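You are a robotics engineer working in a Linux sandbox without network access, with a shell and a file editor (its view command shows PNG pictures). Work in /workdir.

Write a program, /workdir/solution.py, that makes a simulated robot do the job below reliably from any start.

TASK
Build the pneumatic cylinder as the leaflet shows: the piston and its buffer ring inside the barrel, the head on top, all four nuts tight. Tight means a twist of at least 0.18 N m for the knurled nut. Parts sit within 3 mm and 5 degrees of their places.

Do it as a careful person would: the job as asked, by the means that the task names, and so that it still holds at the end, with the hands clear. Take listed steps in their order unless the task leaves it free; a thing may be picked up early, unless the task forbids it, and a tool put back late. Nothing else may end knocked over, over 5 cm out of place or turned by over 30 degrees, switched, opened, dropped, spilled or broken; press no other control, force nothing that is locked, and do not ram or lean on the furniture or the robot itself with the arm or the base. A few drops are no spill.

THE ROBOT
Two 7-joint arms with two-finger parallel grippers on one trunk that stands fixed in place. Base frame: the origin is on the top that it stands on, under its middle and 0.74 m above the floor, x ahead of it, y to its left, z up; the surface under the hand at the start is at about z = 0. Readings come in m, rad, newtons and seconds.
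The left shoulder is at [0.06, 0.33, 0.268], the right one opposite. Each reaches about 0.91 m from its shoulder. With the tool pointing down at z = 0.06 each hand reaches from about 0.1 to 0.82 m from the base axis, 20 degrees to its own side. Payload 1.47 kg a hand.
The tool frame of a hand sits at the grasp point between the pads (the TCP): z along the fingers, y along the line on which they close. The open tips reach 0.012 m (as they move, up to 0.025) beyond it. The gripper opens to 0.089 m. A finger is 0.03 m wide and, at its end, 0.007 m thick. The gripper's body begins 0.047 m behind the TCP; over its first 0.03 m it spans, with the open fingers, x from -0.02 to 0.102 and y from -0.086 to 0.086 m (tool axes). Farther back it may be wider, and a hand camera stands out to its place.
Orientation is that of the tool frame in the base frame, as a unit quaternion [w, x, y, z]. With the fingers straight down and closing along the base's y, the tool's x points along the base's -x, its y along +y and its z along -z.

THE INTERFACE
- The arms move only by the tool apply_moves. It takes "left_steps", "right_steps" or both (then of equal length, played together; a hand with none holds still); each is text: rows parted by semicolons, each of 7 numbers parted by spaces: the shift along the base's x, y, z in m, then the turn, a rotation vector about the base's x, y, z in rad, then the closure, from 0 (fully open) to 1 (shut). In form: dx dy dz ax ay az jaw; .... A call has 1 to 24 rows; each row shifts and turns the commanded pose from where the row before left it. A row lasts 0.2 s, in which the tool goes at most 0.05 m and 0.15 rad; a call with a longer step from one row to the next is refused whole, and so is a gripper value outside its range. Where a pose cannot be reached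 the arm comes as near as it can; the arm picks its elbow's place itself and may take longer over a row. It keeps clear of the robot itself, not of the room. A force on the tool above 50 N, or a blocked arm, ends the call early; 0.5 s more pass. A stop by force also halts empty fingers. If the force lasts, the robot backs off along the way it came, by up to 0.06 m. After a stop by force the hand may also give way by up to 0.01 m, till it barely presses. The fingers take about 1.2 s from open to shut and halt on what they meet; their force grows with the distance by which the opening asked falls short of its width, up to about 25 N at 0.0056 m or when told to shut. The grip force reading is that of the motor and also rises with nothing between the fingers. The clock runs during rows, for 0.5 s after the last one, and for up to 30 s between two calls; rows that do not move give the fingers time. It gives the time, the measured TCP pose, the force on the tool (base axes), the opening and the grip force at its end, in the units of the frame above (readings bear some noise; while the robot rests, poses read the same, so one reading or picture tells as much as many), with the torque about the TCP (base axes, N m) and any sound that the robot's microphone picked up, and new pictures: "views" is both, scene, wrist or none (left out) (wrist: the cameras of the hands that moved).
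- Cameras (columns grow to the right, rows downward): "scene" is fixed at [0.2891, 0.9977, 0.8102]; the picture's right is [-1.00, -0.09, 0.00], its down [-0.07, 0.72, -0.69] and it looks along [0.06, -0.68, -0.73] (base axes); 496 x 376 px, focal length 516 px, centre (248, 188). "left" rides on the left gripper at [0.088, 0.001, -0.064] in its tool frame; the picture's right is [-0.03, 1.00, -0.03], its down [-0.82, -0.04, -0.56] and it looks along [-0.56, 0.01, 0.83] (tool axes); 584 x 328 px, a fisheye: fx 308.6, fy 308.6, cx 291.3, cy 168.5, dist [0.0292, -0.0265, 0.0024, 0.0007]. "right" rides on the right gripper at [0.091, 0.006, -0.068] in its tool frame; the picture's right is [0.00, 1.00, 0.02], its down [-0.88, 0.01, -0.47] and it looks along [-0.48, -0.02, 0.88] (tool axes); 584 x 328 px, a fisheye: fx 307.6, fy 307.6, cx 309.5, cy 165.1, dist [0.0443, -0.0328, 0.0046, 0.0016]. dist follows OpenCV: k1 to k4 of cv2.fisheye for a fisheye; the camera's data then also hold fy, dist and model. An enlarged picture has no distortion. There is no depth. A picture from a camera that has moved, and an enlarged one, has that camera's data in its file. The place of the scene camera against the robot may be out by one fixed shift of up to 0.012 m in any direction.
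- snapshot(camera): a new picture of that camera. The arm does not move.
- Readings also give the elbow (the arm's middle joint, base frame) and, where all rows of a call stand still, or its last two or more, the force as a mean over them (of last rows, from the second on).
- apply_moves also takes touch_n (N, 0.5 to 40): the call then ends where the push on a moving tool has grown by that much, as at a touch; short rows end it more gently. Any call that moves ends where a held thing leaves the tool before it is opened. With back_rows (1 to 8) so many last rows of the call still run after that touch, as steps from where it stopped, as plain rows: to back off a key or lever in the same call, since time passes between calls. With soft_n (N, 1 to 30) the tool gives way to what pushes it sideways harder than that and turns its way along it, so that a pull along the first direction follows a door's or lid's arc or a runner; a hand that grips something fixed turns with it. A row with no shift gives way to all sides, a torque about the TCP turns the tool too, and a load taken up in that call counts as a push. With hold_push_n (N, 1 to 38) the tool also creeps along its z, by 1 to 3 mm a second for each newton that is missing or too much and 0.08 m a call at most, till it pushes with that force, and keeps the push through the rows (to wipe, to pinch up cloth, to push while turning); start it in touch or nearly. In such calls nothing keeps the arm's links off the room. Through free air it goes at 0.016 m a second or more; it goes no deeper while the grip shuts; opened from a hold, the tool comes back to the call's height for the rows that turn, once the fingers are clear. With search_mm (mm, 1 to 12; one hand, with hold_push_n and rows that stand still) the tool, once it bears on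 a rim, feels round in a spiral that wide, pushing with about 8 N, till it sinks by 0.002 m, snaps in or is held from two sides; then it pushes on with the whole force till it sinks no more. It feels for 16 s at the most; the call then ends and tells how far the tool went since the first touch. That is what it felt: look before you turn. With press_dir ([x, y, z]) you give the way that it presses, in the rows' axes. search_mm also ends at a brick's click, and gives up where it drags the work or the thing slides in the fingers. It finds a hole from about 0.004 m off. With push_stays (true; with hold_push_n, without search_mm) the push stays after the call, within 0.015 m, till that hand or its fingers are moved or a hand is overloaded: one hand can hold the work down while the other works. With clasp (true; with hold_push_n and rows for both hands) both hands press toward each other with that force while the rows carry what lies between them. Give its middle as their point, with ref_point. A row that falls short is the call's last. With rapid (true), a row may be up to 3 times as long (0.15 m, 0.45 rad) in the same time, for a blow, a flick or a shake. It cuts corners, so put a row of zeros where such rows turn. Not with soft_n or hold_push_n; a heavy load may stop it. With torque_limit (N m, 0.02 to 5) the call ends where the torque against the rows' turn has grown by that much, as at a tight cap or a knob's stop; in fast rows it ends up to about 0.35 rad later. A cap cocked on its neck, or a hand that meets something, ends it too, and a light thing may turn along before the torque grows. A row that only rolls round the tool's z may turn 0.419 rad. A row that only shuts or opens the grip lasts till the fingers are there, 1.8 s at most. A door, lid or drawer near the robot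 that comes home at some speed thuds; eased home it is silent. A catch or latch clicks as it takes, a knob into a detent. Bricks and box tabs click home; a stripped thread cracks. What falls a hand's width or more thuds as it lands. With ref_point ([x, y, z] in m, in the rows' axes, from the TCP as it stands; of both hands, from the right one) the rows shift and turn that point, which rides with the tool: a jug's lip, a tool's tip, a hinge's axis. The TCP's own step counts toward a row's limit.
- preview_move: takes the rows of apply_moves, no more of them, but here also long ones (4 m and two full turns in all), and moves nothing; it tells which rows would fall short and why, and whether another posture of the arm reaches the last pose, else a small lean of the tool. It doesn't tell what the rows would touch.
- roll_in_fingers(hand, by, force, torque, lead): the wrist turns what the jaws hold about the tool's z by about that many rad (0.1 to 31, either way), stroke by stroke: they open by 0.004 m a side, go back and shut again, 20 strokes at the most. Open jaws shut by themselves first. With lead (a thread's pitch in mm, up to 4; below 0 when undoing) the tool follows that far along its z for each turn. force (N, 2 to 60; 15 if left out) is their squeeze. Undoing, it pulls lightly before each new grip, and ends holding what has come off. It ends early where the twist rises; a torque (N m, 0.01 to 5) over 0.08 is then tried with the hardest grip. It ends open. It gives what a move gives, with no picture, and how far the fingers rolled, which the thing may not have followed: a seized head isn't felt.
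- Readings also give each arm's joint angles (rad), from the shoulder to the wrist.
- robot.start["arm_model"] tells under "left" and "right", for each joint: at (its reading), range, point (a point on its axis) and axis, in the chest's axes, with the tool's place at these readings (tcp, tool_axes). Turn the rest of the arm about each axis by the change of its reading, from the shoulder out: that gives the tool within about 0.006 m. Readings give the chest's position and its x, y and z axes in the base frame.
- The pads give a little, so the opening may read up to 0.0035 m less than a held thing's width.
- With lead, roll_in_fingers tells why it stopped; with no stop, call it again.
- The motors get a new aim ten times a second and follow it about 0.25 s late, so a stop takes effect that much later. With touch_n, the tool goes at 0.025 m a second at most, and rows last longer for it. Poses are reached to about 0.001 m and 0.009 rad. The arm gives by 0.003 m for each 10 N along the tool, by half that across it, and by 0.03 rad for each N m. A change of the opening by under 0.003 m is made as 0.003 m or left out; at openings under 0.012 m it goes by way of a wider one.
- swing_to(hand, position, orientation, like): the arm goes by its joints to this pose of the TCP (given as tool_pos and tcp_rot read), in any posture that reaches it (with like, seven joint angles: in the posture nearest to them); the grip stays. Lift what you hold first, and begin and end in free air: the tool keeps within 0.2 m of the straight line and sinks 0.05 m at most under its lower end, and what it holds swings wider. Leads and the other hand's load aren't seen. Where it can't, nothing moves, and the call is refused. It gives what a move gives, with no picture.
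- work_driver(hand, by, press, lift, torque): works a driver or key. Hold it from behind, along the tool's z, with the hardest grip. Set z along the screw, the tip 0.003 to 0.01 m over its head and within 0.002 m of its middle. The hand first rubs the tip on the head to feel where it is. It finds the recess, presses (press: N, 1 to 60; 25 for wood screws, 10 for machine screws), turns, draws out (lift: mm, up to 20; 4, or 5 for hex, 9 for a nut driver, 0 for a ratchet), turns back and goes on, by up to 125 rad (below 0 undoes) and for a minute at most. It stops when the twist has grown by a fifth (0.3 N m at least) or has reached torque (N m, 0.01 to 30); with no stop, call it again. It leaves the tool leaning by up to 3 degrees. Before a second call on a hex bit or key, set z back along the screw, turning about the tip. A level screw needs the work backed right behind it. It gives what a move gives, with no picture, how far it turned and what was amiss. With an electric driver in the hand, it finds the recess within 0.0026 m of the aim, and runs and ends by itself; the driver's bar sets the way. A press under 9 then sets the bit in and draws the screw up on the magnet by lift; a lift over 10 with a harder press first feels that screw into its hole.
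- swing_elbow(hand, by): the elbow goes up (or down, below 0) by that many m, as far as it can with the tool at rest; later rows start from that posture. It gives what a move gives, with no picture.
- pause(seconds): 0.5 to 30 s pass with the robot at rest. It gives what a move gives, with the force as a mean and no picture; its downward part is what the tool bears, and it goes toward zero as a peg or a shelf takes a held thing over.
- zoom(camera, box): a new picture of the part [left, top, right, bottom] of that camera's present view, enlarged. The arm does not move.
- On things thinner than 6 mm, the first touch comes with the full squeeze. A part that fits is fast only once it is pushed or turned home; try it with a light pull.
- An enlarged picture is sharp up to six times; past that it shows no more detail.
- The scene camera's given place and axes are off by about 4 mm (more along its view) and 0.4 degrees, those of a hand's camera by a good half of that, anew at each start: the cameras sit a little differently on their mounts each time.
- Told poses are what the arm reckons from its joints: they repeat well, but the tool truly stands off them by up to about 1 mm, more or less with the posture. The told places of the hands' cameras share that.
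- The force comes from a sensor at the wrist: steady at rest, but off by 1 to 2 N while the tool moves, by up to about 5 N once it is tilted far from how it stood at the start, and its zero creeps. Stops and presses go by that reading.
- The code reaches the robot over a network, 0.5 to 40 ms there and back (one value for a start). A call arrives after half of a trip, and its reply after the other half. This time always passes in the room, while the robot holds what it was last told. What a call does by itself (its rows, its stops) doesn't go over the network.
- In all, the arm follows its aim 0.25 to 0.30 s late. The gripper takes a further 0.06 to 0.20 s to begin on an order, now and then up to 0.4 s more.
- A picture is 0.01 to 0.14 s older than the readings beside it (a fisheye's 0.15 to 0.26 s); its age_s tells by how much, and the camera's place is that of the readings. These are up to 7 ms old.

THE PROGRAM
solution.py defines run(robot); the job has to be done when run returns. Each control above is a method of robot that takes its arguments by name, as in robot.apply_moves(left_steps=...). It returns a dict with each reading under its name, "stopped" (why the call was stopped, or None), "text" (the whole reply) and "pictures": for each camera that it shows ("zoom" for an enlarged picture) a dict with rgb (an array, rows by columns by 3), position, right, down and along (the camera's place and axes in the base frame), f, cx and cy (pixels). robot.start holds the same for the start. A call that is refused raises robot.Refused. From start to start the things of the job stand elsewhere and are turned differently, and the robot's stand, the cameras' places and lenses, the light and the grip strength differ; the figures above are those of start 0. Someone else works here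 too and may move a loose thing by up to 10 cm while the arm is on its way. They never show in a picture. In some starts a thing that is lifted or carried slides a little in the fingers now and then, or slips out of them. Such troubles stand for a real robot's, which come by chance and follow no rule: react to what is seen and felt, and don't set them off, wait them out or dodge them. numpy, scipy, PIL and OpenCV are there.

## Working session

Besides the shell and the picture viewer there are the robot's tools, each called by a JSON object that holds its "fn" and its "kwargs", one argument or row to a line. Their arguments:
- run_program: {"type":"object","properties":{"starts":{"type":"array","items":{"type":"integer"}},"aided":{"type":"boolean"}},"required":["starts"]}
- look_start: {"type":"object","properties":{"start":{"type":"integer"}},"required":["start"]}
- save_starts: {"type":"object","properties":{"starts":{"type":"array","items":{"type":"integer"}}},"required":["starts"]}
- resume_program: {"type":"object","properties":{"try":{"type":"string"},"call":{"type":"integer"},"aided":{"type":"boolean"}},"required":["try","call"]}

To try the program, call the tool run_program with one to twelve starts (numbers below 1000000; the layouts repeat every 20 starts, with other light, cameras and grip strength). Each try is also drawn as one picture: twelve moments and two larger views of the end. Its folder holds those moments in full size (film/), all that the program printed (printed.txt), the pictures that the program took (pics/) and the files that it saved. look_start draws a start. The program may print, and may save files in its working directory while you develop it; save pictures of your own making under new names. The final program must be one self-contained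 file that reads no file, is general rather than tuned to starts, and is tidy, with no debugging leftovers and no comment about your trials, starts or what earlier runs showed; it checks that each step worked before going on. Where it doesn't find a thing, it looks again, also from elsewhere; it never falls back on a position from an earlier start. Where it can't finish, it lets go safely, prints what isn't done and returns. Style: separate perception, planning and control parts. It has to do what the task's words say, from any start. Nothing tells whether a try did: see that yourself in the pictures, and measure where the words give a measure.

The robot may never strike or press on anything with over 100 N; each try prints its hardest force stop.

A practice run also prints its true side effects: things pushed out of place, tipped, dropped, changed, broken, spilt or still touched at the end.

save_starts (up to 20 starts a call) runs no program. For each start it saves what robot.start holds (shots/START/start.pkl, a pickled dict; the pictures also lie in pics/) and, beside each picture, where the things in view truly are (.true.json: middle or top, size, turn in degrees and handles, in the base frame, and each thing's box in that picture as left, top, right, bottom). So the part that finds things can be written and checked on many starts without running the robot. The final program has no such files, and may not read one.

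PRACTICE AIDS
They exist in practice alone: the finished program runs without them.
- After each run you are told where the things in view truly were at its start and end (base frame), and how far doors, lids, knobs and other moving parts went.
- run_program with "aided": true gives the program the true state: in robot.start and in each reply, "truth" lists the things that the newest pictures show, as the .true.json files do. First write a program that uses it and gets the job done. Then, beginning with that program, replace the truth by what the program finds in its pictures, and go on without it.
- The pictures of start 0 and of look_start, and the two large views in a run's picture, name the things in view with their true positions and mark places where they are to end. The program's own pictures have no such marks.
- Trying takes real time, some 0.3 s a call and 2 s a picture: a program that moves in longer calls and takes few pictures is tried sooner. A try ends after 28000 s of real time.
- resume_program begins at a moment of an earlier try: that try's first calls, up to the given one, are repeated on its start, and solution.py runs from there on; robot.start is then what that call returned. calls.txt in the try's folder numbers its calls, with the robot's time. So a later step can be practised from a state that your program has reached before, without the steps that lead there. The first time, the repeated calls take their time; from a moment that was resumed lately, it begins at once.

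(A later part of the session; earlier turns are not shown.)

```bash
cd /workdir && ls dev dev/src && wc -l dev/src/*.py && cat dev/src/e_planning.py
```

```text
dev:
ba.pkl
ba.py
build.py
ctx.sh
ed.py
ev.sh
fing.py
held.py
heldall.py
layouts.pkl
lg.sh
load.py
m1.py
m2.py
m3.py
m4.py
m5.py
m6.py
meas.py
mock.py
p1.py
p2.py
p3.py
p4.py
p5.py
p6.py
p7.py
p8.py
plan.py
plib.py
rep.py
seat.py
smoke.py
src
src_bak1
src_bak2
src_bak3
state.py
stats.py
surv.py
wrap.py

dev/src:
a_geometry.py
b_models.py
c_vision.py
d_search.py
e_planning.py
f_control.py
g_job.py
  212 dev/src/a_geometry.py
  181 dev/src/b_models.py
  239 dev/src/c_vision.py
  362 dev/src/d_search.py
  307 dev/src/e_planning.py
  277 dev/src/f_control.py
  465 dev/src/g_job.py
 2043 total
# ======================================================================================
# Planning
# ======================================================================================

# How a part is taken: its width there, the grip's distance from its axis, the grip's height
# and how far the tips reach past it (mm), and the steps of the grip round the axis (degrees).
GRIPS = {"base": (60, 27, 96, 14, 90), "barrel": (48, 0, 58, 12, 15), "piston": (12, 0, 90, 14, 15),
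         "ring": (30, 0, 9, 4.5, 15), "head": (28, 0, 25, 6, 15), "nut": (25.8, 0, 20, 7, 15)}
FALLEN_GRIPS = {**GRIPS, "barrel": (48, 0, 38, 12, 15), "head": (72, 0, 11, 7, 90)}
# These parts are too heavy for the pads to keep them from swinging till they hang straight.
HEAVY = ("base", "piston")
CYLINDER_GRIP = (72, 0, 98, 12, 90)
PITCHES = (0, -0.3, 0.3, -0.6, 0.6, 0.97, 1.13)
MARGINS = np.array([0.02, 0.012, 0.007, 0.003])
CRAMP = np.array([0, 0.25, 0.7, 1.6])
HOPELESS = 20
# Where a hand holds the base down by its foot, and how far it leans out to leave the nuts free.
FOOT_END, LEAN = np.array([50, 0, 5]) * MM, 0.8

# A rough grasp serves only to get a fallen part out of a narrow place.
Grasp = namedtuple("Grasp", "thing pose width opening point cost rough")


def tool_axes(heading, pitch=0.0):
    """A hand that points down, with its camera towards the heading and its tips pitched that way."""
    return rotation(heading * Z) @ np.diag([1.0, -1, -1]) @ rotation(pitch * Y)


def heading_of(pose):
    return bearing(pose.R[:, 1]) + np.pi / 2


def pitch_of(pose):
    return np.arctan2(pose.R[2, 0], -pose.R[2, 2])


def arm_bearing(hand, pose):
    return bearing(pose(-HAND_LENGTH * Z) - SHOULDERS[hand])


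def twist_of(hand, pose, near=0.0):
    """How far the wrist is wound up from the middle of its range."""
    return near + wrap(heading_of(pose) - arm_bearing(hand, pose) - near)


def excess(value, easy, hard):
    """A cost that starts at the easy value, is 1 at the hard one and rises steeply beyond."""
    return np.maximum((value - easy) / (hard - easy), 0) ** 3


def reach_strain(hand, places, axes=-Z):
    """The cost of an arm that is stretched or folded; a leaning hand allows less folding."""
    stretch = norm(arm_joints(hand, places, axes)[1] - SHOULDERS[hand])
    fold = norm((places - HAND_LENGTH * axes - SHOULDERS[hand])[..., :2])
    return (excess(stretch, 0.52, 0.62) + excess(stretch, 0.63, 0.64)
            + excess(stretch - 0.12 * (1 + axes[2]), 0.15, 0.12) + excess(fold, 0.27, 0.2))


def strain(hand, pose):
    return reach_strain(hand, pose.p, pose.axis) + excess(abs(twist_of(hand, pose)), 1.7, 2.55)


def step_between(start, end):
    return np.concatenate([end.p - start.p, rotation_vector(end.R @ start.R.T)])


def parking_pose(hand):
    return Pose((0.26, 0.52 * SIDES[hand], 0.42), tool_axes(0, 0.45))


@lru_cache(None)
def hand_points(gap):
    return np.concatenate([solid.surface(0.01) for solid in hand_solids(gap)])


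def righting(thing, tool):
    """The pitch that stands a held thing up, or lays it on its side if it is upside down."""
    angle = np.arctan2(np.cross(thing.pose.axis, Z) @ tool.R[:, 1], thing.pose.axis[2])
    if abs(angle) > 2.9:
        angle = wrap(angle - np.pi) - np.copysign(np.pi, pitch_of(tool))
    return pitch_of(tool) + angle - np.copysign(np.pi / 2, angle) * (abs(angle) > 2)


def is_straight(thing, tool):
    """Whether a held thing stands upright when the hand points down."""
    return thing.tilt < 0.3 and abs(righting(thing, tool)) < 0.15


def proper_grips(thing):
    """Places, headings and widths at which level fingers take a thing as GRIPS tells."""
    grip = CYLINDER_GRIP if SEATS[3] in thing.fitted else (
        FALLEN_GRIPS if thing.tilt > 0.3 else GRIPS)[thing.kind]
    width, offset, height, bite = np.array(grip[:4]) * MM * thing.scale
    for spin in np.radians(np.arange(0, 360, grip[4])):
        closing = thing.pose.R @ level(spin + np.pi / 2)
        for side in (1, -1) if offset else (1,):
            if abs(closing[2]) < 0.1:
                place = thing.pose(offset * level(spin) + height * Z)
                yield place, bearing(closing) + side * np.pi / 2, width, bite


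def rough_grips(thing):
    """Places, headings and widths at which the fingers go round the bulk of a fallen thing."""
    middle = thing.point(z=marker_height(thing))
    for heading in bearing(thing.pose.axis) + np.arange(24 * (thing.tilt > 0.3)) * np.pi / 12:
        along, across, _ = ((thing.points - middle) @ rotation(heading * Z)).T
        across = across[abs(along) < 0.02]
        place = middle + (across.min() + across.max()) / 2 * level(heading + np.pi / 2)
        if np.ptp(across) < FULL_GAP - 0.008:
            yield place, heading, np.ptp(across), 0.008


def grasps(thing, bench):
    """The ways to take a resting thing."""
    for rough, grips in enumerate((proper_grips(thing), rough_grips(thing))):
        for (place, heading, width, bite), pitch in itertools.product(grips, PITCHES):
            depth = min(bite, place[2] - bench - (0.0045 if pitch else 0.003))
            point = np.array([-0.008 * np.sign(pitch), 0, fingertip(width) - depth])
            pose = Pose(place, tool_axes(heading, pitch)) @ Pose(-point)
            cost = 2 * abs(pitch) + 2 * bool(pitch) + rough * (5.5 + 40 * width)
            if rough or thing.kind in HEAVY or -0.65 < righting(thing, pose) < 1.2:
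                for slack, extra in ((0.018, 0), (0.009, 0.3)):
                    yield Grasp(thing, pose, width, min(width + slack, FULL_GAP), point,
                                cost + extra, rough)


def seating_poses(load, seated):
    """The poses of the hand that put its load where the seated part is."""
    inverse = load.pose.inverse()
    if load.kind != "head":
        inverse = Pose(R=rotation(-heading_of(inverse) * Z)) @ inverse
    return [seated.pose @ Pose(R=rotation(k * np.pi / 2 * Z)) @ inverse for k in range(4)]


def steadying_poses(base, scale):
    """The poses of a shut hand whose tips bear on the end of the foot."""
    for side in (1, -1):
        axes = tool_axes(bearing(base.R[:, 0]) + side * np.pi / 2) @ rotation(side * LEAN * X)
        yield Pose(base(FOOT_END * scale), axes) @ Pose((0, -0.007 * side, -fingertip(0)))


def forearm(hand, places, axis):
    """Points along the arm, from the elbow to the hand."""
    return np.vstack([*np.linspace(*arm_joints(hand, places, axis), 6), places - HAND_LENGTH * axis])


def steadying_cost(planner, pose, base):
    """How awkward it is for one hand to hold the base down while the other works on the nuts."""
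    holder, worker = planner.hand, OTHER[planner.hand]
    if strain(holder, pose) > 5:
        return np.inf
    nuts = base(np.array([place for _, place in NUT_SEATS]) * MM) + 0.04 * Z
    apart = forearm(holder, pose.p, pose.axis)[:, None] - forearm(worker, nuts, -Z)
    return (planner.cost(pose, hand_points(0)) + reach_strain(worker, nuts).max()
            + excess(norm(apart[..., :2]).min(), 0.21, 0.17))


def place_costs(places, thing, scene):
    """How awkward places on the bench are for work on the thing with either hand."""
    def room(solids, height):
        return np.min([solid.distance(places + height * Z) for solid in solids], 0)

    footprint = 0.065 * thing.scale if thing.kind == "base" else min(thing.radius, 0.05)
    return (sum(reach_strain(hand, places + 0.2 * Z)
                + excess(norm((places - SHOULDERS[hand])[..., :2]), 0.31, 0.25) for hand in SIDES)
            + excess(room(scene.surroundings(thing) + TRUNK, 0.01) - footprint, 0.07, 0.035)
            + excess(room(scene.furniture + TRUNK, 0.22), 0.19, 0.13)
            + 2 * norm(places[..., :2] - (0.28, 0)))


def free_places(thing, scene, count):
    """The best places to put a thing down, with their costs."""
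    places = plane_grid((0.1, 0.5), (-0.3, 0.301), 0.02).reshape(-1, 3) + scene.bench * Z
    costs = place_costs(places, thing, scene)
    return [(costs[k], places[k]) for k in np.argsort(costs)[:count]]


def resting_poses(load, pitch, hull, scene, planner):
    """Poses of the hand that put its load on a free place, with their costs.

    A load that is laid on its side needs room for the grasp that will stand it up.
    """
    for (cost, place), k in itertools.product(free_places(load, scene, 20), range(18)):
        pose = Pose(R=tool_axes(k * np.pi / 9, pitch))
        axis = pose.R @ load.pose.axis
        if axis[2] < 0.9:
            regrasp = Pose(place + 0.045 * Z, tool_axes(bearing(axis), -0.6))
            cost += min(planner.cost(regrasp, hand_points(0.07)), 5)
        yield cost, pose.shifted(place - (*pose(load.centre)[:2], pose(hull)[:, 2].min()))


def touching_pose(pose, load, tool):
    """A resting pose, tipped about the load's lowest edge till a heavy load hangs as it does now."""
    if load.kind not in HEAVY:
        return pose
    edge = load.points[np.argmin(tool(load.points)[:, 2])]
    return pose.turned(rotation((pitch_of(tool) - pitch_of(pose)) * pose.R[:, 1]), pose(edge))


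def stations(base, places, planners):
    """Poses for the base at the places, each with the cost of working on it and holding it down."""
    yaws = bearing(base.pose.R[:, 0]) + np.arange(20) * np.pi / 10
    for cost, place in places:
        poses = [Pose(place, rotation(yaw * Z)) for yaw in yaws]
        holds = [min(steadying_cost(planner, hold, pose) for planner in planners
                     for hold in steadying_poses(pose, base.scale)) for pose in poses]
        holds = np.minimum(holds, np.roll(holds, 10)).clip(max=3)
        yield from zip(cost + holds + 0.15 * (np.roll(holds, 1) + np.roll(holds, -1)), poses)


class Planner:
    """Rates poses and finds routes for one hand, on a map of how high the obstacles stand."""

    CELL, HEADROOM = 0.0025, 0.17
    GRID = plane_grid((-0.2, 0.9), (-0.85, 0.85), CELL)
    JOINT = 0.055 * unit(disc(50, (-50, 0)).surface(0.03))

    def __init__(self, hand, obstacles, overhead, bench):
        """What hangs overhead is in the way only above the height HEADROOM."""
        self.hand = hand
        below = np.maximum(self.height_map(obstacles), bench)
        self.heights = np.stack([below, np.maximum(below, self.height_map(overhead))])

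    def ignore_overhead(self):
        """Leaves it to the robot to keep its arms apart, for where they are close already."""
        self.heights[1] = self.heights[0]

    def height_map(self, solids):
        """The tops of the solids as seen from far above, grown by each of the MARGINS."""
        sight = self.GRID.reshape(-1, 3) - 1000 * Z
        depth, _ = render(1000 * Z, unit(sight),
                          [Solid(solid.pose, solid.half, None, solid.is_round) for solid in solids])
        tops = np.maximum(norm(sight) - depth, -1).reshape(self.GRID.shape[:2]).astype(np.float32)
        discs = [cv2.getStructuringElement(cv2.MORPH_ELLIPSE, (2 * round(margin / self.CELL) + 1,) * 2)
                 for margin in MARGINS]
        return np.stack([cv2.dilate(tops, shape) for shape in discs], -1) + MARGINS.astype(np.float32)

    def lifts(self, pose, hull):
        """How far the hand would have to rise from a pose to keep each of the MARGINS."""
        elbow, wrist = arm_joints(self.hand, pose.p, pose.axis)
        points = np.concatenate([pose(hull), *(np.linspace(wrist, elbow, 8)[:5, None] + self.JOINT)])
        cells = np.round((points - self.GRID[0, 0])[:, :2] / self.CELL).astype(int)
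        i, j = np.clip(cells, 0, np.array(self.GRID.shape[:2]) - 1).T
        return (self.heights[1 * (points[:, 2] > self.HEADROOM), i, j] - points[:, 2:]).max(0)

    def cramp(self, pose, hull):
        return np.where(self.lifts(pose, hull) <= MM, CRAMP, np.inf).min()

    def cost(self, pose, hull):
        cost = strain(self.hand, pose)
        return cost + self.cramp(pose, hull) if cost < HOPELESS else np.inf

    def routes(self, start, twist, goal, hull, heights):
        """Lists of poses that lead up, across and down to the goal, best first.

        The hand points straight down during the middle of a long turn.
        """
        first, last = np.array([
            [*pose.p[:2], height, arm_bearing(self.hand, pose) + twist_of(self.hand, pose, near)]
            for pose, height, near in zip((start, goal), heights, (twist, 0))])
        change, pitches = last - first, np.array([pitch_of(start), pitch_of(goal)])
        easing = 0.8 / max(abs(change[3]), 0.8)
        turn = abs(change[3]) + abs(pitches).max()
        share = np.linspace(0, 1, 3 * int(min(max(norm(change[:2]) / 0.03, turn / 0.27) + 1, 18)) + 1)
        options = []
        for bow, turning in itertools.product((0, -0.15, 0.15, -0.3, 0.3, -0.5, 0.5),
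                                              ((0, 1), (0, 0.4), (0.3, 0.7), (0.6, 1))):
            places = (first[:3] + np.outer(share, change[:3])
                      + np.outer(bow * np.sin(np.pi * share), np.cross(Z, change[:3])))
            track = [Pose(place, tool_axes(first[3] + done * change[3],
                                           pitches @ ramp(np.array([done, 1 - done]), easing, 0)))
                     for place, done in zip(places, ramp(share, *turning))]
            cost, route = self.raised(track, start, goal, hull)
            options.append((cost + 0.1 * (turning != (0, 1)), route))
        return [route for cost, route in sorted(options, key=lambda entry: entry[0]) if cost < HOPELESS]

    def raised(self, track, start, goal, hull):
        """A track made into a route over the obstacles, with its cost.

        Only near its ends may the route pass things more closely than by the widest margin.
        """
        lifts = np.array([self.lifts(pose, hull) for pose in track]) + MARGINS[0] - MARGINS
        midway = [min(norm((pose.p - end.p)[:2]) for end in (start, goal)) > 0.07 for pose in track]
        options = []
        for needed in lifts.T:
            needed = maximum_filter1d(np.where(midway, lifts[:, 0], needed).clip(0), 7)
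            rise = np.minimum(np.maximum.accumulate(needed), np.maximum.accumulate(needed[::-1])[::-1])
            route = [pose.shifted(lift * Z) for pose, lift in zip(track[::3], rise[::3])] + [goal]
            cramp = np.where(lifts <= rise[:, None], CRAMP, np.inf).min(1)
            length = norm(np.diff([pose.p for pose in [start] + route], axis=0)).sum()
            strains = [strain(self.hand, pose) for pose in route]
            effort = np.mean(strains[1:]) + max(strains) - max(strains[0], strains[-1])
            options.append((length + effort + cramp.mean() + 0.3 * cramp.max(), route))
        return min(options, key=lambda entry: entry[0])

    def free_turn(self, place, hull, step):
        """The pose at a place from which the hand can turn farthest clockwise, and by how many steps."""
        facing = bearing(place - SHOULDERS[self.hand])
        best, run = (None, 0), -1
        for twist in np.arange(-5, 6) * step:
            pose = Pose(place, tool_axes(facing + twist))
            run = run + 1 if self.cramp(pose, hull) <= CRAMP[1] else -1
            if run > best[1]:
                best = pose, run
        return best
```

```bash
cd /workdir && cat dev/src/f_control.py
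```

```text
# ======================================================================================
# Control
# ======================================================================================

STILL = np.zeros(6)
# Joint angles near which an arm is far from all its limits.
EASY_POSTURE = [0.0, -0.9, 0.0, 2.3, 0.0, 1.4, 0.0]
# The longest roll of one row, and how far the arm gives under a push (m per N).
ROLL, GIVE = 0.415, 0.0003
# Torques on a nut: where quick strokes end, and what slow ones test it with. The pads of a weak
# grip slip before the highest, so the test comes down stroke by stroke, yet stays above 0.18 N m.
SNUG, TIGHT = 0.12, np.linspace(0.27, 0.21, 8)


class Mishap(Exception):
    """A step that did not go as planned."""


def split(step, stride):
    """A shift and turn cut into equal rows."""
    count = int(np.ceil(max(norm(step[:3]) / stride, norm(step[3:]) / 0.14) - 1e-3))
    return [step / max(count, 1)] * count


def rolls(angle, stride):
    """A turn about the vertical cut into equal rows."""
    count = int(np.ceil(abs(angle) / stride - 0.05))
    return [np.append(STILL[:3], np.clip(angle / max(count, 1), -stride, stride) * Z)] * count


class Arm:
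    """One arm with its gripper and camera; both arms share the robot's latest readings."""

    def __init__(self, robot, hand, readings):
        self.robot, self.hand, self.readings = robot, hand, readings
        self.opening = FULL_GAP
        self.load = self.grasp = None
        self.way_out = None
        self.lens = robot.start["pictures"][hand]
        self.told_mount = self.pose.inverse() @ told_pose(self.lens)
        self.mount_error = Pose()

    def reading(self, name):
        return np.array(self.readings[f"{self.hand}_{name}"])

    @property
    def pose(self):
        axes = Rotation.from_quat(np.roll(self.reading("tcp_rot"), -1)).as_matrix()
        return Pose(self.reading("tool_pos"), axes)

    @property
    def gap(self):
        return float(self.reading("finger_gap"))

    @property
    def push(self):
        return self.reading("contact_force")[2]

    @property
    def twist(self):
        return SIDES[self.hand] * self.reading("joint angles")[6]

    @property
    def drift(self):
        """How far the shoulder and the upper arm have crept round against each other."""
        return np.ptp(self.reading("joint angles")[[0, 2]])

    @property
    def leans(self):
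        return abs(self.pose.R[2, 1]) > 0.05

    @property
    def busy(self):
        return bool(self.load or self.way_out)

    @property
    def held(self):
        return self.load.at(self.pose @ self.load.pose)

    @property
    def hull(self):
        """Points on the hand and its load, with room for the fingers to let go."""
        if not self.load:
            return hand_points(self.gap)
        return np.concatenate([hand_points(min(self.gap + 0.008, FULL_GAP)), self.load.points])

    def solids_at(self, pose):
        return link_solids(self.hand, pose) + [solid.placed(pose) for solid in hand_solids(self.gap)]

    def rows(self, steps, openings):
        return {f"{self.hand}_steps": ";".join(
            " ".join(f"{value:.6f}" for value in (*step, 1 - min(opening / FULL_GAP, 1)))
            for step, opening in zip(steps, openings))}

    def play(self, steps, openings=None, **options):
        """Runs the rows, and tells whether something stopped them."""
        openings = openings or [self.opening] * len(steps)
        for first in range(0, len(steps), 24):
            rows = self.rows(steps[first:first + 24], openings[first:])
            self.readings.update(self.robot.apply_moves(**rows, **options))
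            self.opening = openings[-1]
            if self.load and self.gap < self.grasp.width - 0.005:
                kind, self.load, self.way_out = self.load.kind, None, (0.2 * Z, Z)
                raise Mishap(f"the {kind} slipped out of the fingers")
            if self.readings["stopped"]:
                return True
        return False

    def legs(self, poses):
        return [step_between(*pair) for pair in zip([self.pose] + poses, poses)]

    def can_follow(self, poses):
        reply = self.robot.preview_move(**self.rows(self.legs(poses), itertools.repeat(self.opening)))
        return "fall short" not in reply["text"]

    def follow(self, route):
        """Goes along a route, with a short rest at its two sharp corners and at its end."""
        up, *across, down = (split(leg, 0.03 if self.load else 0.045) for leg in self.legs(route))
        stopped = self.play(up + [STILL] + sum(across, []) + [STILL] + down + [STILL])
        error = step_between(self.pose, route[-1])
        if stopped or norm(error[:3]) > 0.006 or norm(error[3:]) > 0.05:
            raise Mishap(f"the {self.hand} arm was held up on its way")

    def swing_to(self, goal):
        """Rises and goes to the goal by the joints, which also undoes an awkward posture."""
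        if self.pose.p[2] < goal.p[2] - 0.02:
            self.shift((goal.p[2] - self.pose.p[2]) * Z)
        self.readings.update(self.robot.swing_to(
            hand=self.hand, position=goal.p.tolist(), like=EASY_POSTURE,
            orientation=np.roll(Rotation.from_matrix(goal.R).as_quat(), 1).tolist()))

    def settle(self, target, point=(0, 0, 0)):
        """Brings a point of the hand onto its place as exactly as the arm's coarse steps allow."""
        for _ in range(3):
            turn = step_between(self.pose, target)[3:]
            turn *= abs(turn) > 0.0058
            shift = target(point) - self.pose.turned(rotation(turn), self.pose.p)(point)
            shift *= abs(shift) > np.array([0.65, 0.65, 1.5]) * MM
            self.play(split(np.concatenate([shift, turn]), 0.02))

    def shift(self, offset):
        self.play(split(np.append(offset, STILL[3:]), 0.025) + [STILL])

    def feel(self, offset, force, slow=0.004):
        """Moves by the offset, slowly at the end, and tells whether it touched something."""
        way = np.append(unit(offset), STILL[3:])
        slow = min(norm(offset), slow)
        return self.play(split(way * (norm(offset) - slow), 0.005) + split(way * slow, 0.0012),
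                         touch_n=force)

    def lower_to(self, target, force, overshoot=0.0):
        """Feels its way straight down, and tells how far above the target it ends."""
        self.feel((target.p[2] - overshoot - self.pose.p[2]) * Z, force, overshoot + 0.004)
        return self.pose.p[2] - target.p[2]

    def insert(self, target, slack, guided):
        """Lowers the load onto its seat, and tells whether it came to rest within the slack.

        Over the last, guided stretch it is pushed firmly. Above that a touch is taken for a rim,
        and the hand feels round for the opening.
        """
        rim = np.inf
        while (above := self.lower_to(target, 4, 0.006)) > max(slack, guided):
            if above > rim - 0.002:
                return False
            rim = above
            self.play([STILL], hold_push_n=8, search_mm=4)
        if guided and above > -0.0045:
            above = self.lower_to(target, 28, 0.011)
        return -0.0045 < above < slack

    def set_opening(self, opening):
        if abs(opening - self.opening) > MM:
            self.play([STILL], [opening])

    def shut_on(self, width, rough=False):
        """Shuts the fingers, and tells whether something of that width is between them."""
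        self.set_opening(0)
        return (0.008 if rough else width - 0.004) < self.gap < width + 0.0025 + 0.003 * rough

    def lift(self):
        """Lifts the load off the bench; a heavy one is first tipped till it hangs under the grip."""
        held, grip = self.held, self.pose(self.grasp.point)
        if held.kind in HEAVY and not self.grasp.rough:
            hanging = held.at(held.pose.turned(swing(unit(held.point(z=12) - grip), -Z), grip))
            edge = np.argmin(hanging.points[:, 2])
            self.load = hanging.at(self.pose.inverse() @ hanging.pose)
            self.shift(held.points[edge] - hanging.points[edge])
        self.shift(0.015 * Z)

    def let_go(self, room=0.007):
        """Opens the fingers a little, if they are shut, and withdraws."""
        self.load = None
        if not self.opening:
            self.set_opening(self.gap + room)
        self.withdraw()

    def withdraw(self):
        """Leaves a narrow place the way it came in."""
        if self.way_out:
            end, way = self.way_out
            self.way_out = None
            turn = step_between(self.pose, Pose(R=tool_axes(heading_of(self.pose))))[3:]
            step = np.append(max((end - self.pose.p) @ way, 0) * way, turn * self.leans)
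            self.play(split(step, 0.025) + [STILL])

    def hold_down(self, target):
        """Leans over to the target and keeps pressing on it; tells whether it bears there."""
        above = target.shifted(0.008 * Z)
        if self.play(split(step_between(self.pose, above), 0.01), touch_n=8):
            return False
        self.settle(above)
        if abs(self.lower_to(target, 4, 0.007)) > 0.003:
            return False
        self.play([STILL] * 5, hold_push_n=18, press_dir=[0, 0, -1], push_stays=True)
        return True

    def start_thread(self, tare):
        """Turns the nut in the hand onto its rod, and tells whether it then resists a light pull."""
        self.play(rolls(-min(self.twist + 2.4, 4), ROLL), torque_limit=SNUG)
        for _ in range(4):
            if self.push < tare - 2:
                return True
            self.shift(1.1 * MM * Z)
        return False

    def way_back(self, start):
        """The rows that undo the clockwise turn that the hand has made from a pose."""
        return rolls((heading_of(start) - heading_of(self.pose) + 0.5) % (2 * np.pi) - 0.5, ROLL)

    def run_down(self, start, sweep, opening, angle):
        """Turns a nut by about an angle, in quick strokes; tells whether it came snug first."""
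        while angle > 1:
            sag, back = start.p[2] - self.pose.p[2] + GIVE * self.push, self.way_back(start)
            regrip = back and [STILL, np.append(sag * (abs(sag) > MM) * Z, STILL[3:]), *back]
            turn = [STILL] + rolls(-min(sweep, angle), ROLL)
            if self.play(regrip + turn, [opening] * len(regrip) + [0] * len(turn), torque_limit=SNUG):
                return True
            if self.gap < opening - 0.009:
                raise Mishap("the fingers lost the nut")
            angle -= sweep
        return False

    def tighten(self, start, sweep, opening):
        """Screws a nut home, and tells whether it has borne the testing torque twice in a row."""
        borne = 0
        for torque in TIGHT:
            if borne == 2 or not (borne or self.run_down(start, sweep, opening, 55)):
                break
            self.set_opening(opening)
            self.play(self.way_back(start))
            turn = [STILL] + rolls(-min(sweep, 1.5), 0.125)
            self.play(turn, [0] * len(turn), torque_limit=float(torque))
            borne = borne + 1 if "torque" in (self.readings["stopped"] or "") else 0
        return borne == 2

    def snapshot(self):
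        return self.robot.snapshot(camera=self.hand)["pictures"][self.hand]

    def zoom(self, point, radius):
        """An enlarged picture of a ball round a point."""
        camera = Camera(self.lens, self.pose @ self.told_mount)
        half = camera.focal * np.arctan2(radius, norm(point - camera.pose.p))
        middle = np.clip(camera.project(point), 10, camera.size - 10)
        corners = np.clip([middle - half, middle + half], 0, camera.size).astype(int)
        return self.robot.zoom(camera=self.hand, box=corners.ravel().tolist())["pictures"]["zoom"]

    def calibrate(self):
        """Finds from the open fingers how the camera truly sits on the hand."""
        data = self.zoom(self.pose.p, 0.064)
        told = self.pose.inverse() @ told_pose(data)
        true, quality = mounting(told, [Picture(data, told, [])], self.gap)
        if quality > PLAUSIBLE:
            self.mount_error = told.inverse() @ true
        return quality > PLAUSIBLE + 0.2
```

```bash
cd /workdir && cat dev/src/g_job.py; cat dev/m6.py
```

```text
# ======================================================================================
# The job
# ======================================================================================

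# Rounds of places (x, y to the hand's own side, pitch) from which the hands look at the bench.
SURVEYS = (((0.34, 0.52, 0.35), (0.42, 0.22, 0.5), (0.30, 0.15, 0.15)),
           ((0.20, 0.60, 0.25), (0.48, 0.48, 0.6), (0.37, 0.14, 0.0)))
SURVEY_HEIGHT = 0.42
# An empty hand travels at least this high, so that it clears parts that someone has moved.
CRUISING_HEIGHT = 0.185
# Heights on the cylinder (mm): where the fingertips hold a nut, and where the ring is let go,
# which is when the fingers reach the barrel.
NUT_GRIP_HEIGHT, RING_RELEASE_HEIGHT = 121.2, 87.5
PATIENCE = 15

# A pose for a hand, the pose in free air from which it is reached, and what it is for.
Option = namedtuple("Option", "cost arm pose entry purpose", defaults=[None])


class Job:
    def __init__(self, robot):
        readings = dict(robot.start)
        self.troubles = Mishap, robot.Refused
        self.arms = [Arm(robot, hand, readings) for hand in SIDES]
        self.scene = Scene()
        self.loose = list(NUT_SEATS)
        self.setbacks = 0
        self.chosen, self.shunned = [], []

    # ---- Getting about ----

    def other(self, arm):
        return self.arms[arm is self.arms[0]]

    @property
    def carrier(self):
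        return next((arm for arm in self.arms if arm.load), None)

    def planner(self, arm, obstacles, parked=True):
        """A planner for one arm, with the other arm parked or where it is now."""
        other = self.other(arm)
        pose = parking_pose(other.hand) if parked and not other.busy else other.pose
        hand = [solid.placed(pose) for solid in hand_solids(other.gap)]
        shoulder = disc(120, (190, 345), at=SHOULDERS[other.hand][:2] / MM)
        return Planner(arm.hand, obstacles + TRUNK + hand * other.busy,
                       link_solids(other.hand, pose) + [shoulder] + hand, self.scene.bench)

    def travel(self, arm, goal, then=None):
        """Takes a hand to the goal, if it can get there and on to a further pose.

        A load is carried as low as the things in the way allow.
        """
        heights = np.array([arm.pose.p[2], goal.p[2]])
        floor = self.scene.bench + CRUISING_HEIGHT if self.scene.leaflet else SURVEY_HEIGHT
        heights = np.minimum(heights, heights.min()) if arm.load else np.maximum(heights, floor)
        planner = self.planner(arm, self.scene.surroundings(), parked=False)
        if planner.lifts(arm.pose, arm.hull)[-1] > 0.15:
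            planner.ignore_overhead()
        for route in planner.routes(arm.pose, arm.twist, goal, arm.hull, heights)[:9:2]:
            if arm.can_follow(route + [then or goal]):
                arm.way_out = None
                arm.follow(route)
                return True
        return False

    def park(self, arm):
        goal = parking_pose(arm.hand)
        arrived = norm(step_between(arm.pose, goal)) < 0.03 or self.travel(arm, goal)
        if not arrived or arm.drift > 0.4:
            arm.swing_to(goal)

    def reluctance(self, option):
        """The cost of an option, raised for each like one that has ended badly."""
        return option.cost + sum(
            option.arm is old.arm and np.trace(option.pose.R.T @ old.pose.R) > 2.85
            and norm(option.pose.p - old.pose.p) < 0.12 for old in self.shunned)

    def approach(self, options, aim):
        """Brings a hand to the entry of the best option that is in reach."""
        options = [option for option in options if option.cost < HOPELESS]
        for attempt in range(min(len(options), 15)):
            option = min(options, key=self.reluctance)
            arm = option.arm
            if not self.other(arm).busy:
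                self.park(self.other(arm))
            if not arm.busy and arm.drift > (0.8 if attempt else 1.8):
                self.park(arm)
            if isinstance(option.purpose, Grasp):
                arm.set_opening(option.purpose.opening)
            if self.travel(arm, option.entry, option.pose):
                if option.entry is not option.pose:
                    arm.way_out = option.entry.p, unit(option.entry.p - option.pose.p)
                self.chosen = [option]
                return option
            self.shunned.append(option)
            options = [other for other in options if other is not option]
        raise Mishap(f"no hand can reach {aim}")

    # ---- Looking ----

    def picture(self, arm, data):
        other = self.other(arm)
        robot = (TRUNK + other.solids_at(other.pose) + link_solids(arm.hand, arm.pose)
                 + [solid.placed(arm.pose) for solid in finger_solids(arm.gap)])
        return Picture(data, told_pose(data) @ arm.mount_error, robot)

    def close_up(self, arm, thing, border=0.012):
        return self.picture(arm, arm.zoom(thing.centre, thing.radius + border))

    def overviews(self):
        """A wide picture from each hand, in which a part that is held counts as the robot."""
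        held = [arm.held for arm in self.arms if arm.load]
        self.scene.in_hand = held[0].kind if held else None
        pictures = [self.picture(arm, arm.snapshot()) for arm in self.arms]
        for picture in pictures:
            picture.robot_solids += [solid.padded() for solid in solids_of(held)]
        return pictures

    def views_of(self, thing, count, border=0.012):
        """Close pictures of a thing from different sides."""
        options, pictures = [], []
        for arm in [arm for arm in self.arms if not arm.busy]:
            planner, hull = self.planner(arm, self.scene.surroundings()), arm.hull
            for k, back, height in itertools.product(range(12), (0.02, 0.1), (0.2, 0.28)):
                pose = Pose((*thing.centre[:2], self.scene.bench + height), tool_axes(k * np.pi / 6))
                pose = pose.shifted(back * pose.R[:, 0])
                cost = planner.cost(pose, hull) + 5 * (back + height) + norm(pose.p - arm.pose.p)
                options.append(Option(cost, arm, pose, pose))
        for _ in range(count):
            view = self.approach(options, f"a place from which to see the {thing.kind}")
            pictures.append(self.close_up(view.arm, thing, border))
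            options = [option._replace(cost=option.cost + (option.arm is not view.arm)
                                       + 4 * max(option.pose.R[:, 0] @ view.pose.R[:, 0], 0))
                       for option in options]
        return pictures

    def survey(self, views):
        """Looks over the whole bench from above with both hands."""
        pictures, uncalibrated = [], [] if self.scene.leaflet else list(self.arms)
        for x, y, pitch in views:
            for arm in sorted(self.arms, key=lambda arm: -SIDES[arm.hand] * arm.pose.p[1]):
                place = x, y * SIDES[arm.hand], SURVEY_HEIGHT
                if not arm.busy:
                    self.travel(arm, Pose(place, tool_axes(0, pitch)))
            uncalibrated = [arm for arm in uncalibrated if not arm.calibrate()]
            pictures += self.overviews()
        if not self.scene.leaflet:
            self.scene.leaflet, _ = find_leaflet(pictures, self.scene.bench)
            self.scene.bench = self.scene.leaflet.pose.p[2]
        self.scene.update(pictures)

    def take_stock(self, kind):
        """Searches the bench if any part is unaccounted for; one of this kind has to turn up."""
        for views in SURVEYS:
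            if self.scene.incomplete:
                self.survey(views)
            for thing in [thing for thing in self.scene.doubtful if self.scene.missing(thing.kind)][:2]:
                with suppress(Mishap):
                    if self.scene.missing(thing.kind):
                        self.scene.update(self.views_of(thing, 2, 0.05))
        for wanted in (kind, "base"):
            if not self.scene.of_kind(wanted) and wanted != self.scene.in_hand:
                raise Mishap(f"the {wanted} is nowhere to be seen")

    def locate(self, thing, pictures):
        """Measures where a thing stands."""
        seen = self.scene.measure(thing, pictures, self.carrier.held.solids if self.carrier else [])
        if not seen:
            raise Mishap(f"the {thing.kind} is not where it was")
        return seen

    def gauge(self):
        """Measures the base closely, which gives the bench's height and the size of the kit."""
        self.take_stock("base")
        pictures = self.views_of(self.scene.base, 3)
        gauged = self.scene.gauge(pictures, 0.006)
        self.locate(self.scene.base, pictures)
        return gauged

    def inspect(self):
        """Frees the hands and looks at the assembly from all round, to see what sits on it."""
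        if not self.scene.base:
            self.take_stock("base")
        if self.carrier:
            self.set_down(self.carrier)
        pictures = self.views_of(self.scene.base, 3, 0.035)
        self.locate(self.scene.base, pictures)
        self.scene.review(pictures)
        self.setbacks = 0

    def check_load(self, arm):
        """Measures how the part sits in the fingers, and tells whether it hangs straight."""
        held, quality = locate_held(arm.held, arm.pose, arm.pose(arm.grasp.point),
                                    self.close_up(arm, arm.held), self.scene.surroundings())
        if quality > 0.35:
            arm.load = held.at(arm.pose.inverse() @ held.pose)
        return is_straight(arm.held, arm.pose)

    # ---- Handling parts ----

    def grasp_options(self, kind):
        options = []
        for thing, arm in itertools.product(self.scene.of_kind(kind), self.arms):
            planner = self.planner(arm, self.scene.surroundings(thing))
            effort = norm(thing.centre - arm.pose.p) + (kind != "base") * min(
                reach_strain(arm.hand, self.scene.base.point(z=200)), 3)
            for grasp in grasps(thing, self.scene.bench):
                cost = grasp.cost + effort + planner.cost(grasp.pose, hand_points(grasp.opening))
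                rise = thing.points[:, 2].max() + 0.055 - grasp.pose.p[2]
                options.append(Option(cost, arm, grasp.pose, grasp.pose.shifted(rise * Z), grasp))
        return options

    def pick(self, kind):
        """Picks up a part of this kind, unless a hand has it already, and gives that arm."""
        self.take_stock(kind)
        if self.carrier:
            return self.carrier
        _, arm, pose, entry, grasp = self.approach(self.grasp_options(kind), f"the {kind}")
        self.scene.update(self.overviews(), keep=grasp.thing)
        thing = self.locate(grasp.thing, [self.close_up(arm, grasp.thing)])
        if not self.scene.base:
            raise Mishap("the base is not where it was")
        drift = thing.pose @ grasp.thing.pose.inverse()
        pose = Pose(R=tool_axes(heading_of(drift @ pose), pitch_of(pose)))
        pose = pose.shifted(drift(grasp.pose(grasp.point)) - pose(grasp.point))
        arm.settle(pose.shifted((entry.p[2] - pose.p[2]) * Z))
        if arm.lower_to(pose, 5) > 0.002:
            raise Mishap(f"the fingers met something on the way down to the {kind}")
        if not arm.shut_on(grasp.width, grasp.rough):
            arm.set_opening(grasp.opening)
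            raise Mishap(f"the fingers missed the {kind}")
        centring = -arm.pose.local(pose(grasp.point))[1] * Y
        arm.load = thing.at((arm.pose.inverse() @ thing.pose).shifted(centring))
        arm.grasp = grasp._replace(width=min(grasp.width, arm.gap))
        self.scene.replace(thing, None)
        self.scene.in_hand = kind
        if not self.scene.is_guided(thing):
            arm.lift()
        return arm

    def set_down(self, arm):
        """Stands the part in the hand on a place where both hands can get at it."""
        self.check_load(arm)
        planner, hull, options = self.planner(arm, self.scene.surroundings()), arm.hull, []
        if arm.load.kind == "base":
            poses = [(cost, pose @ arm.load.pose.inverse()) for cost, pose
                     in self.stations(arm.held, free_places(arm.load, self.scene, 50))]
        else:
            pitch = pitch_of(arm.pose) if arm.grasp.rough else righting(arm.held, arm.pose)
            poses = resting_poses(arm.load, np.clip(pitch, -0.7, 1.25), hull, self.scene, planner)
        for cost, pose in poses:
            touch = touching_pose(pose, arm.load, arm.pose)
            cost += (planner.cost(pose.shifted(2 * MM * Z), hull)
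                     + norm(step_between(arm.pose, pose) * (2, 2, 0, 0, 0, 0.1)))
            options.append(Option(cost, arm, touch, touch.shifted(0.022 * Z), pose))
        _, _, touch, _, pose = self.approach(options, "a free place")
        if arm.lower_to(touch.shifted(3 * MM * Z), 5) > 0.012:
            raise Mishap(f"the {arm.load.kind} came down on something")
        arm.play(split(step_between(touch, pose), 0.005), touch_n=8)
        arm.lower_to(pose, 6, 0.003)
        thing = arm.held
        if thing.tilt < 0.2:
            thing = thing.at(thing.pose.turned(swing(thing.pose.axis, Z), thing.pose.p))
        self.scene.in_hand = None
        thing = self.scene.replace(None, thing.resting_on(self.scene.bench))
        arm.way_out = (thing.points[:, 2].max() + 0.055) * Z, Z
        arm.let_go()
        self.locate(thing, [self.close_up(arm, thing)])

    def stations(self, base, places):
        planners = [self.planner(arm, self.scene.furniture) for arm in self.arms]
        return stations(base, places, planners)

    def station_base(self, tolerance=0.8):
        """Moves the base to where both hands can work on it, if it doesn't stand so already."""
        self.take_stock("base")
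        if base := self.scene.base:
            here = place_costs(base.pose.p, base, self.scene), base.pose.p
            bar = next(self.stations(base, [here]))[0] - tolerance
            places = [entry for entry in free_places(base, self.scene, 50) if entry[0] < bar]
            if all(cost > bar for cost, _ in self.stations(base, places)):
                return True
        self.set_down(self.pick("base"))
        return True

    def hover(self, arm, seat):
        """Brings the part in the hand exactly over its seat; tells whether it hangs straight."""
        base = self.scene.base
        if not is_straight(arm.held, arm.pose) or reach_strain(arm.hand, base.point(z=200)) > 6:
            return False
        rise = (base.points[:, 2].max() + 0.021 - base.point(*seat[1])[2]) * Z
        planner, hull = self.planner(arm, self.scene.surroundings(base)), arm.hull
        self.approach(
            [Option(planner.cost(pose, hull) + 0.1 * norm(step_between(arm.pose, pose)[3:])
                    - 0.3 * (seat in NUT_SEATS) * twist_of(arm.hand, pose),
                    arm, pose, pose.shifted(rise))
             for pose in seating_poses(arm.load, base.seated(seat))], "the base")
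        if not self.check_load(arm):
            return False
        self.locate(base, [self.close_up(arm, base)])
        arm.settle(self.seating_pose(arm, seat).shifted(rise - 0.008 * Z), arm.load.pose.p)
        return True

    def seating_pose(self, arm, seat):
        return min(seating_poses(arm.load, self.scene.base.seated(seat)),
                   key=lambda pose: norm(step_between(arm.pose, pose)[3:]))

    def fit(self, seat):
        """Fetches a part and puts it on its seat, or else stands it up for a better grip."""
        kind = seat[0]
        release = (kind, (0, 0, RING_RELEASE_HEIGHT)) if kind == "ring" else seat
        arm = self.pick(kind)
        if not (self.scene.is_guided(arm.held) or self.hover(arm, release)):
            self.set_down(arm)
            return
        tare = arm.push
        if not arm.insert(self.seating_pose(arm, release), slack_of(kind),
                          GUIDED.get(kind, 0) * self.scene.scale):
            raise Mishap(f"the {kind} did not go down onto its seat")
        if kind == "nut" and not arm.start_thread(tare):
            raise Mishap("the nut did not catch the thread")
        self.scene.in_hand = None
        self.scene.set_fitted(SEATS.index(seat) + 1)
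        arm.let_go()
        pictures = [self.close_up(arm, self.scene.base)]
        self.locate(self.scene.base, pictures)
        if not self.scene.sits(seat, pictures):
            raise Mishap(f"the {kind} is not seen on its seat")
        self.setbacks = 0

    def assemble(self, count):
        """Works towards having so many parts on the base, and tells whether they are there."""
        if self.setbacks > (2 if self.carrier else 0):
            self.inspect()
        if len(self.scene.fitted) < count:
            self.fit(SEATS[len(self.scene.fitted)])
        return len(self.scene.fitted) >= count

    # ---- Screwing ----

    def grip_nut(self, seat):
        """Shuts a free hand on a nut; gives that arm, and the start, sweep and opening of strokes."""
        def grip_place():
            return self.scene.base.point(*seat[1][:2], NUT_GRIP_HEIGHT) + fingertip(width) * Z

        width = GRIPS["nut"][0] * MM * self.scene.scale
        opening, options = width + 0.0055, []
        for arm in [arm for arm in self.arms if not arm.busy]:
            planner = self.planner(arm, self.scene.surroundings(self.scene.base))
            pose, steps = planner.free_turn(grip_place(), hand_points(opening), ROLL)
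            if steps:
                cost = reach_strain(arm.hand, pose.p) + 10 / steps + 2 * norm(pose.p - arm.pose.p)
                options.append(Option(cost, arm, pose, pose.shifted(0.04 * Z), steps * ROLL))
        _, arm, pose, _, sweep = self.approach(options, "the nut")
        arm.set_opening(opening)
        self.locate(self.scene.base, [self.close_up(arm, self.scene.base)])
        pose = Pose(grip_place(), pose.R)
        arm.settle(pose.shifted(0.022 * Z))
        if arm.lower_to(pose, 4) > 0.002 or not arm.shut_on(width):
            raise Mishap("the fingers missed the nut")
        return arm, pose, sweep, opening

    def steadying_options(self):
        base, options = self.scene.base, []
        for arm, turn in itertools.product(self.arms, (0, np.pi)):
            planner = self.planner(arm, self.scene.surroundings(base))
            end = base.pose @ Pose(R=rotation(turn * Z))
            for pose in steadying_poses(end, base.scale):
                entry = Pose(end((0.16, 0, 0.1)), tool_axes(heading_of(pose)))
                options.append(Option(steadying_cost(planner, pose, end), arm, pose, entry))
        return options

    def steady(self):
        """Holds the cylinder down by its foot, and gives the arm that does so."""
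        for arm in self.arms:
            arm.set_opening(min(arm.opening, 0.035))
        hold = self.approach(self.steadying_options(), "the foot of the base")
        hold.arm.set_opening(0)
        if not hold.arm.hold_down(hold.pose):
            raise Mishap("the fingers missed the foot of the base")
        return hold.arm

    def finish(self):
        """Works towards four tight nuts, and tells whether all are tight and seen to be down."""
        self.take_stock("base")
        if self.scene.base:
            pictures = self.views_of(self.scene.base, 1 if self.loose else 2)
            self.locate(self.scene.base, pictures)
            self.loose = self.loose or [seat for seat in NUT_SEATS
                                        if self.scene.gap(seat, pictures) > 0.002]
            if not self.loose:
                return True
        if self.carrier or self.setbacks > 1 or min(
                option.cost for option in self.steadying_options()) > 2:
            self.setbacks = 0
            self.set_down(self.pick("base"))
        self.tighten()
        return False

    # ---- The whole job ----

    def retreat(self):
        """Brings the hands back into free air, the upper one first."""
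        for arm in sorted(self.arms, key=lambda arm: -arm.pose.p[2]):
            if arm.load:
                arm.withdraw()
            else:
                arm.let_go()
                if self.other(arm).way_out and not self.carrier:
                    self.park(arm)
                arm.set_opening(max(arm.opening, 0.05))

    def recover(self):
        self.setbacks += 1
        self.shunned += self.chosen
        self.retreat()
        if self.scene.leaflet:
            self.scene.update(self.overviews())

    def persist(self, step, *arguments):
        """Repeats a step until it tells that it is done."""
        self.shunned = []
        for _ in range(PATIENCE):
            try:
                if step(*arguments):
                    return
            except self.troubles as trouble:
                print(f"Trying again: {trouble}.")
                with suppress(*self.troubles):
                    self.recover()
        raise Mishap("a step failed too often")

    def build(self):
        self.persist(self.gauge)
        self.persist(self.station_base)
        for count in range(1, len(SEATS) + 1):
            self.persist(self.assemble, count)
        self.persist(self.finish)

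    def leave(self):
        """Puts down whatever is still held, and takes both hands clear."""
        with suppress(*self.troubles):
            self.retreat()
            if self.carrier:
                self.set_down(self.carrier)
        for arm in self.arms:
            with suppress(*self.troubles):
                if arm.load:
                    arm.way_out = arm.pose.p + 0.06 * Z, Z
                    arm.feel((self.scene.bench - arm.pose.p[2]) * Z, 4)
                    arm.let_go()
                self.park(arm)


def run(robot):
    job = Job(robot)
    try:
        job.build()
        print("The cylinder is built and all four nuts are tight.")
    except Mishap as mishap:
        parts = ", ".join(kind for kind, _ in SEATS[len(job.scene.fitted):]) or "none"
        print(f"Not finished, as {mishap}. Parts not fitted: {parts}. "
              f"Nuts not tight: {len(job.loose)}.")
    finally:
        job.leave()
def main(rec):
    job=set_state(rec,STATE)
    def yaws(seat):
        T=job.arms[0].readings['truth'];p=job.scene.base.point(*seat[1])
        b=[t for t in T if 'base' in t['name']][0]['yaw'];n=min([t for t in T if 'nut' in t['name']],key=lambda t:norm(np.array(t['centre'])[:2]-p[:2]))
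        return np.array([n['yaw']-b,b])
    def stroke(arm,start,sweep,opening,seat,lim,press,rate):
        arm.set_opening(opening);arm.settle(Pose(start.p,arm.pose.R));arm.play(arm.way_back(start));y=yaws(seat)
        turn=[STILL]+[np.append(-press*MM*Z,STILL[3:])]*bool(press)+rolls(-min(sweep,20*rate),rate);arm.play(turn,[0]*len(turn),torque_limit=lim)
        d=-wrap(yaws(seat)-y,360);s=bool(arm.readings['stopped'])
        print('%.2f%s%d%s%s'%(lim,'s' if s else '-',d[0],'/b%d'%d[1]*int(abs(d[1])>1),'(%.0fN)'%arm.push*bool(press and lim>.25)),end=' ');return s
    print(['%.1f'%o.cost for o in job.steadying_options()])
    if min(o.cost for o in job.steadying_options())>1.5: job.set_down(job.pick('base'))
    h=job.steady();print(h.hand,h.push,len(rec.calls))
    for r in range(4):
        for k in (0,2,1,3):
            seat=NUT_SEATS[k];arm,*st=job.grip_nut(seat);print('\nr%d n%d:'%(r,k),end=' ');press=0
            if not r: arm.run_down(*st,55)
            for lim in ((.27,) if not r else (.1,.15,.2,.27)):
                for _ in range(4):
                    if stroke(arm,*st,seat,lim,press,.1 if not r else .06): break
            arm.let_go()
    print()
```

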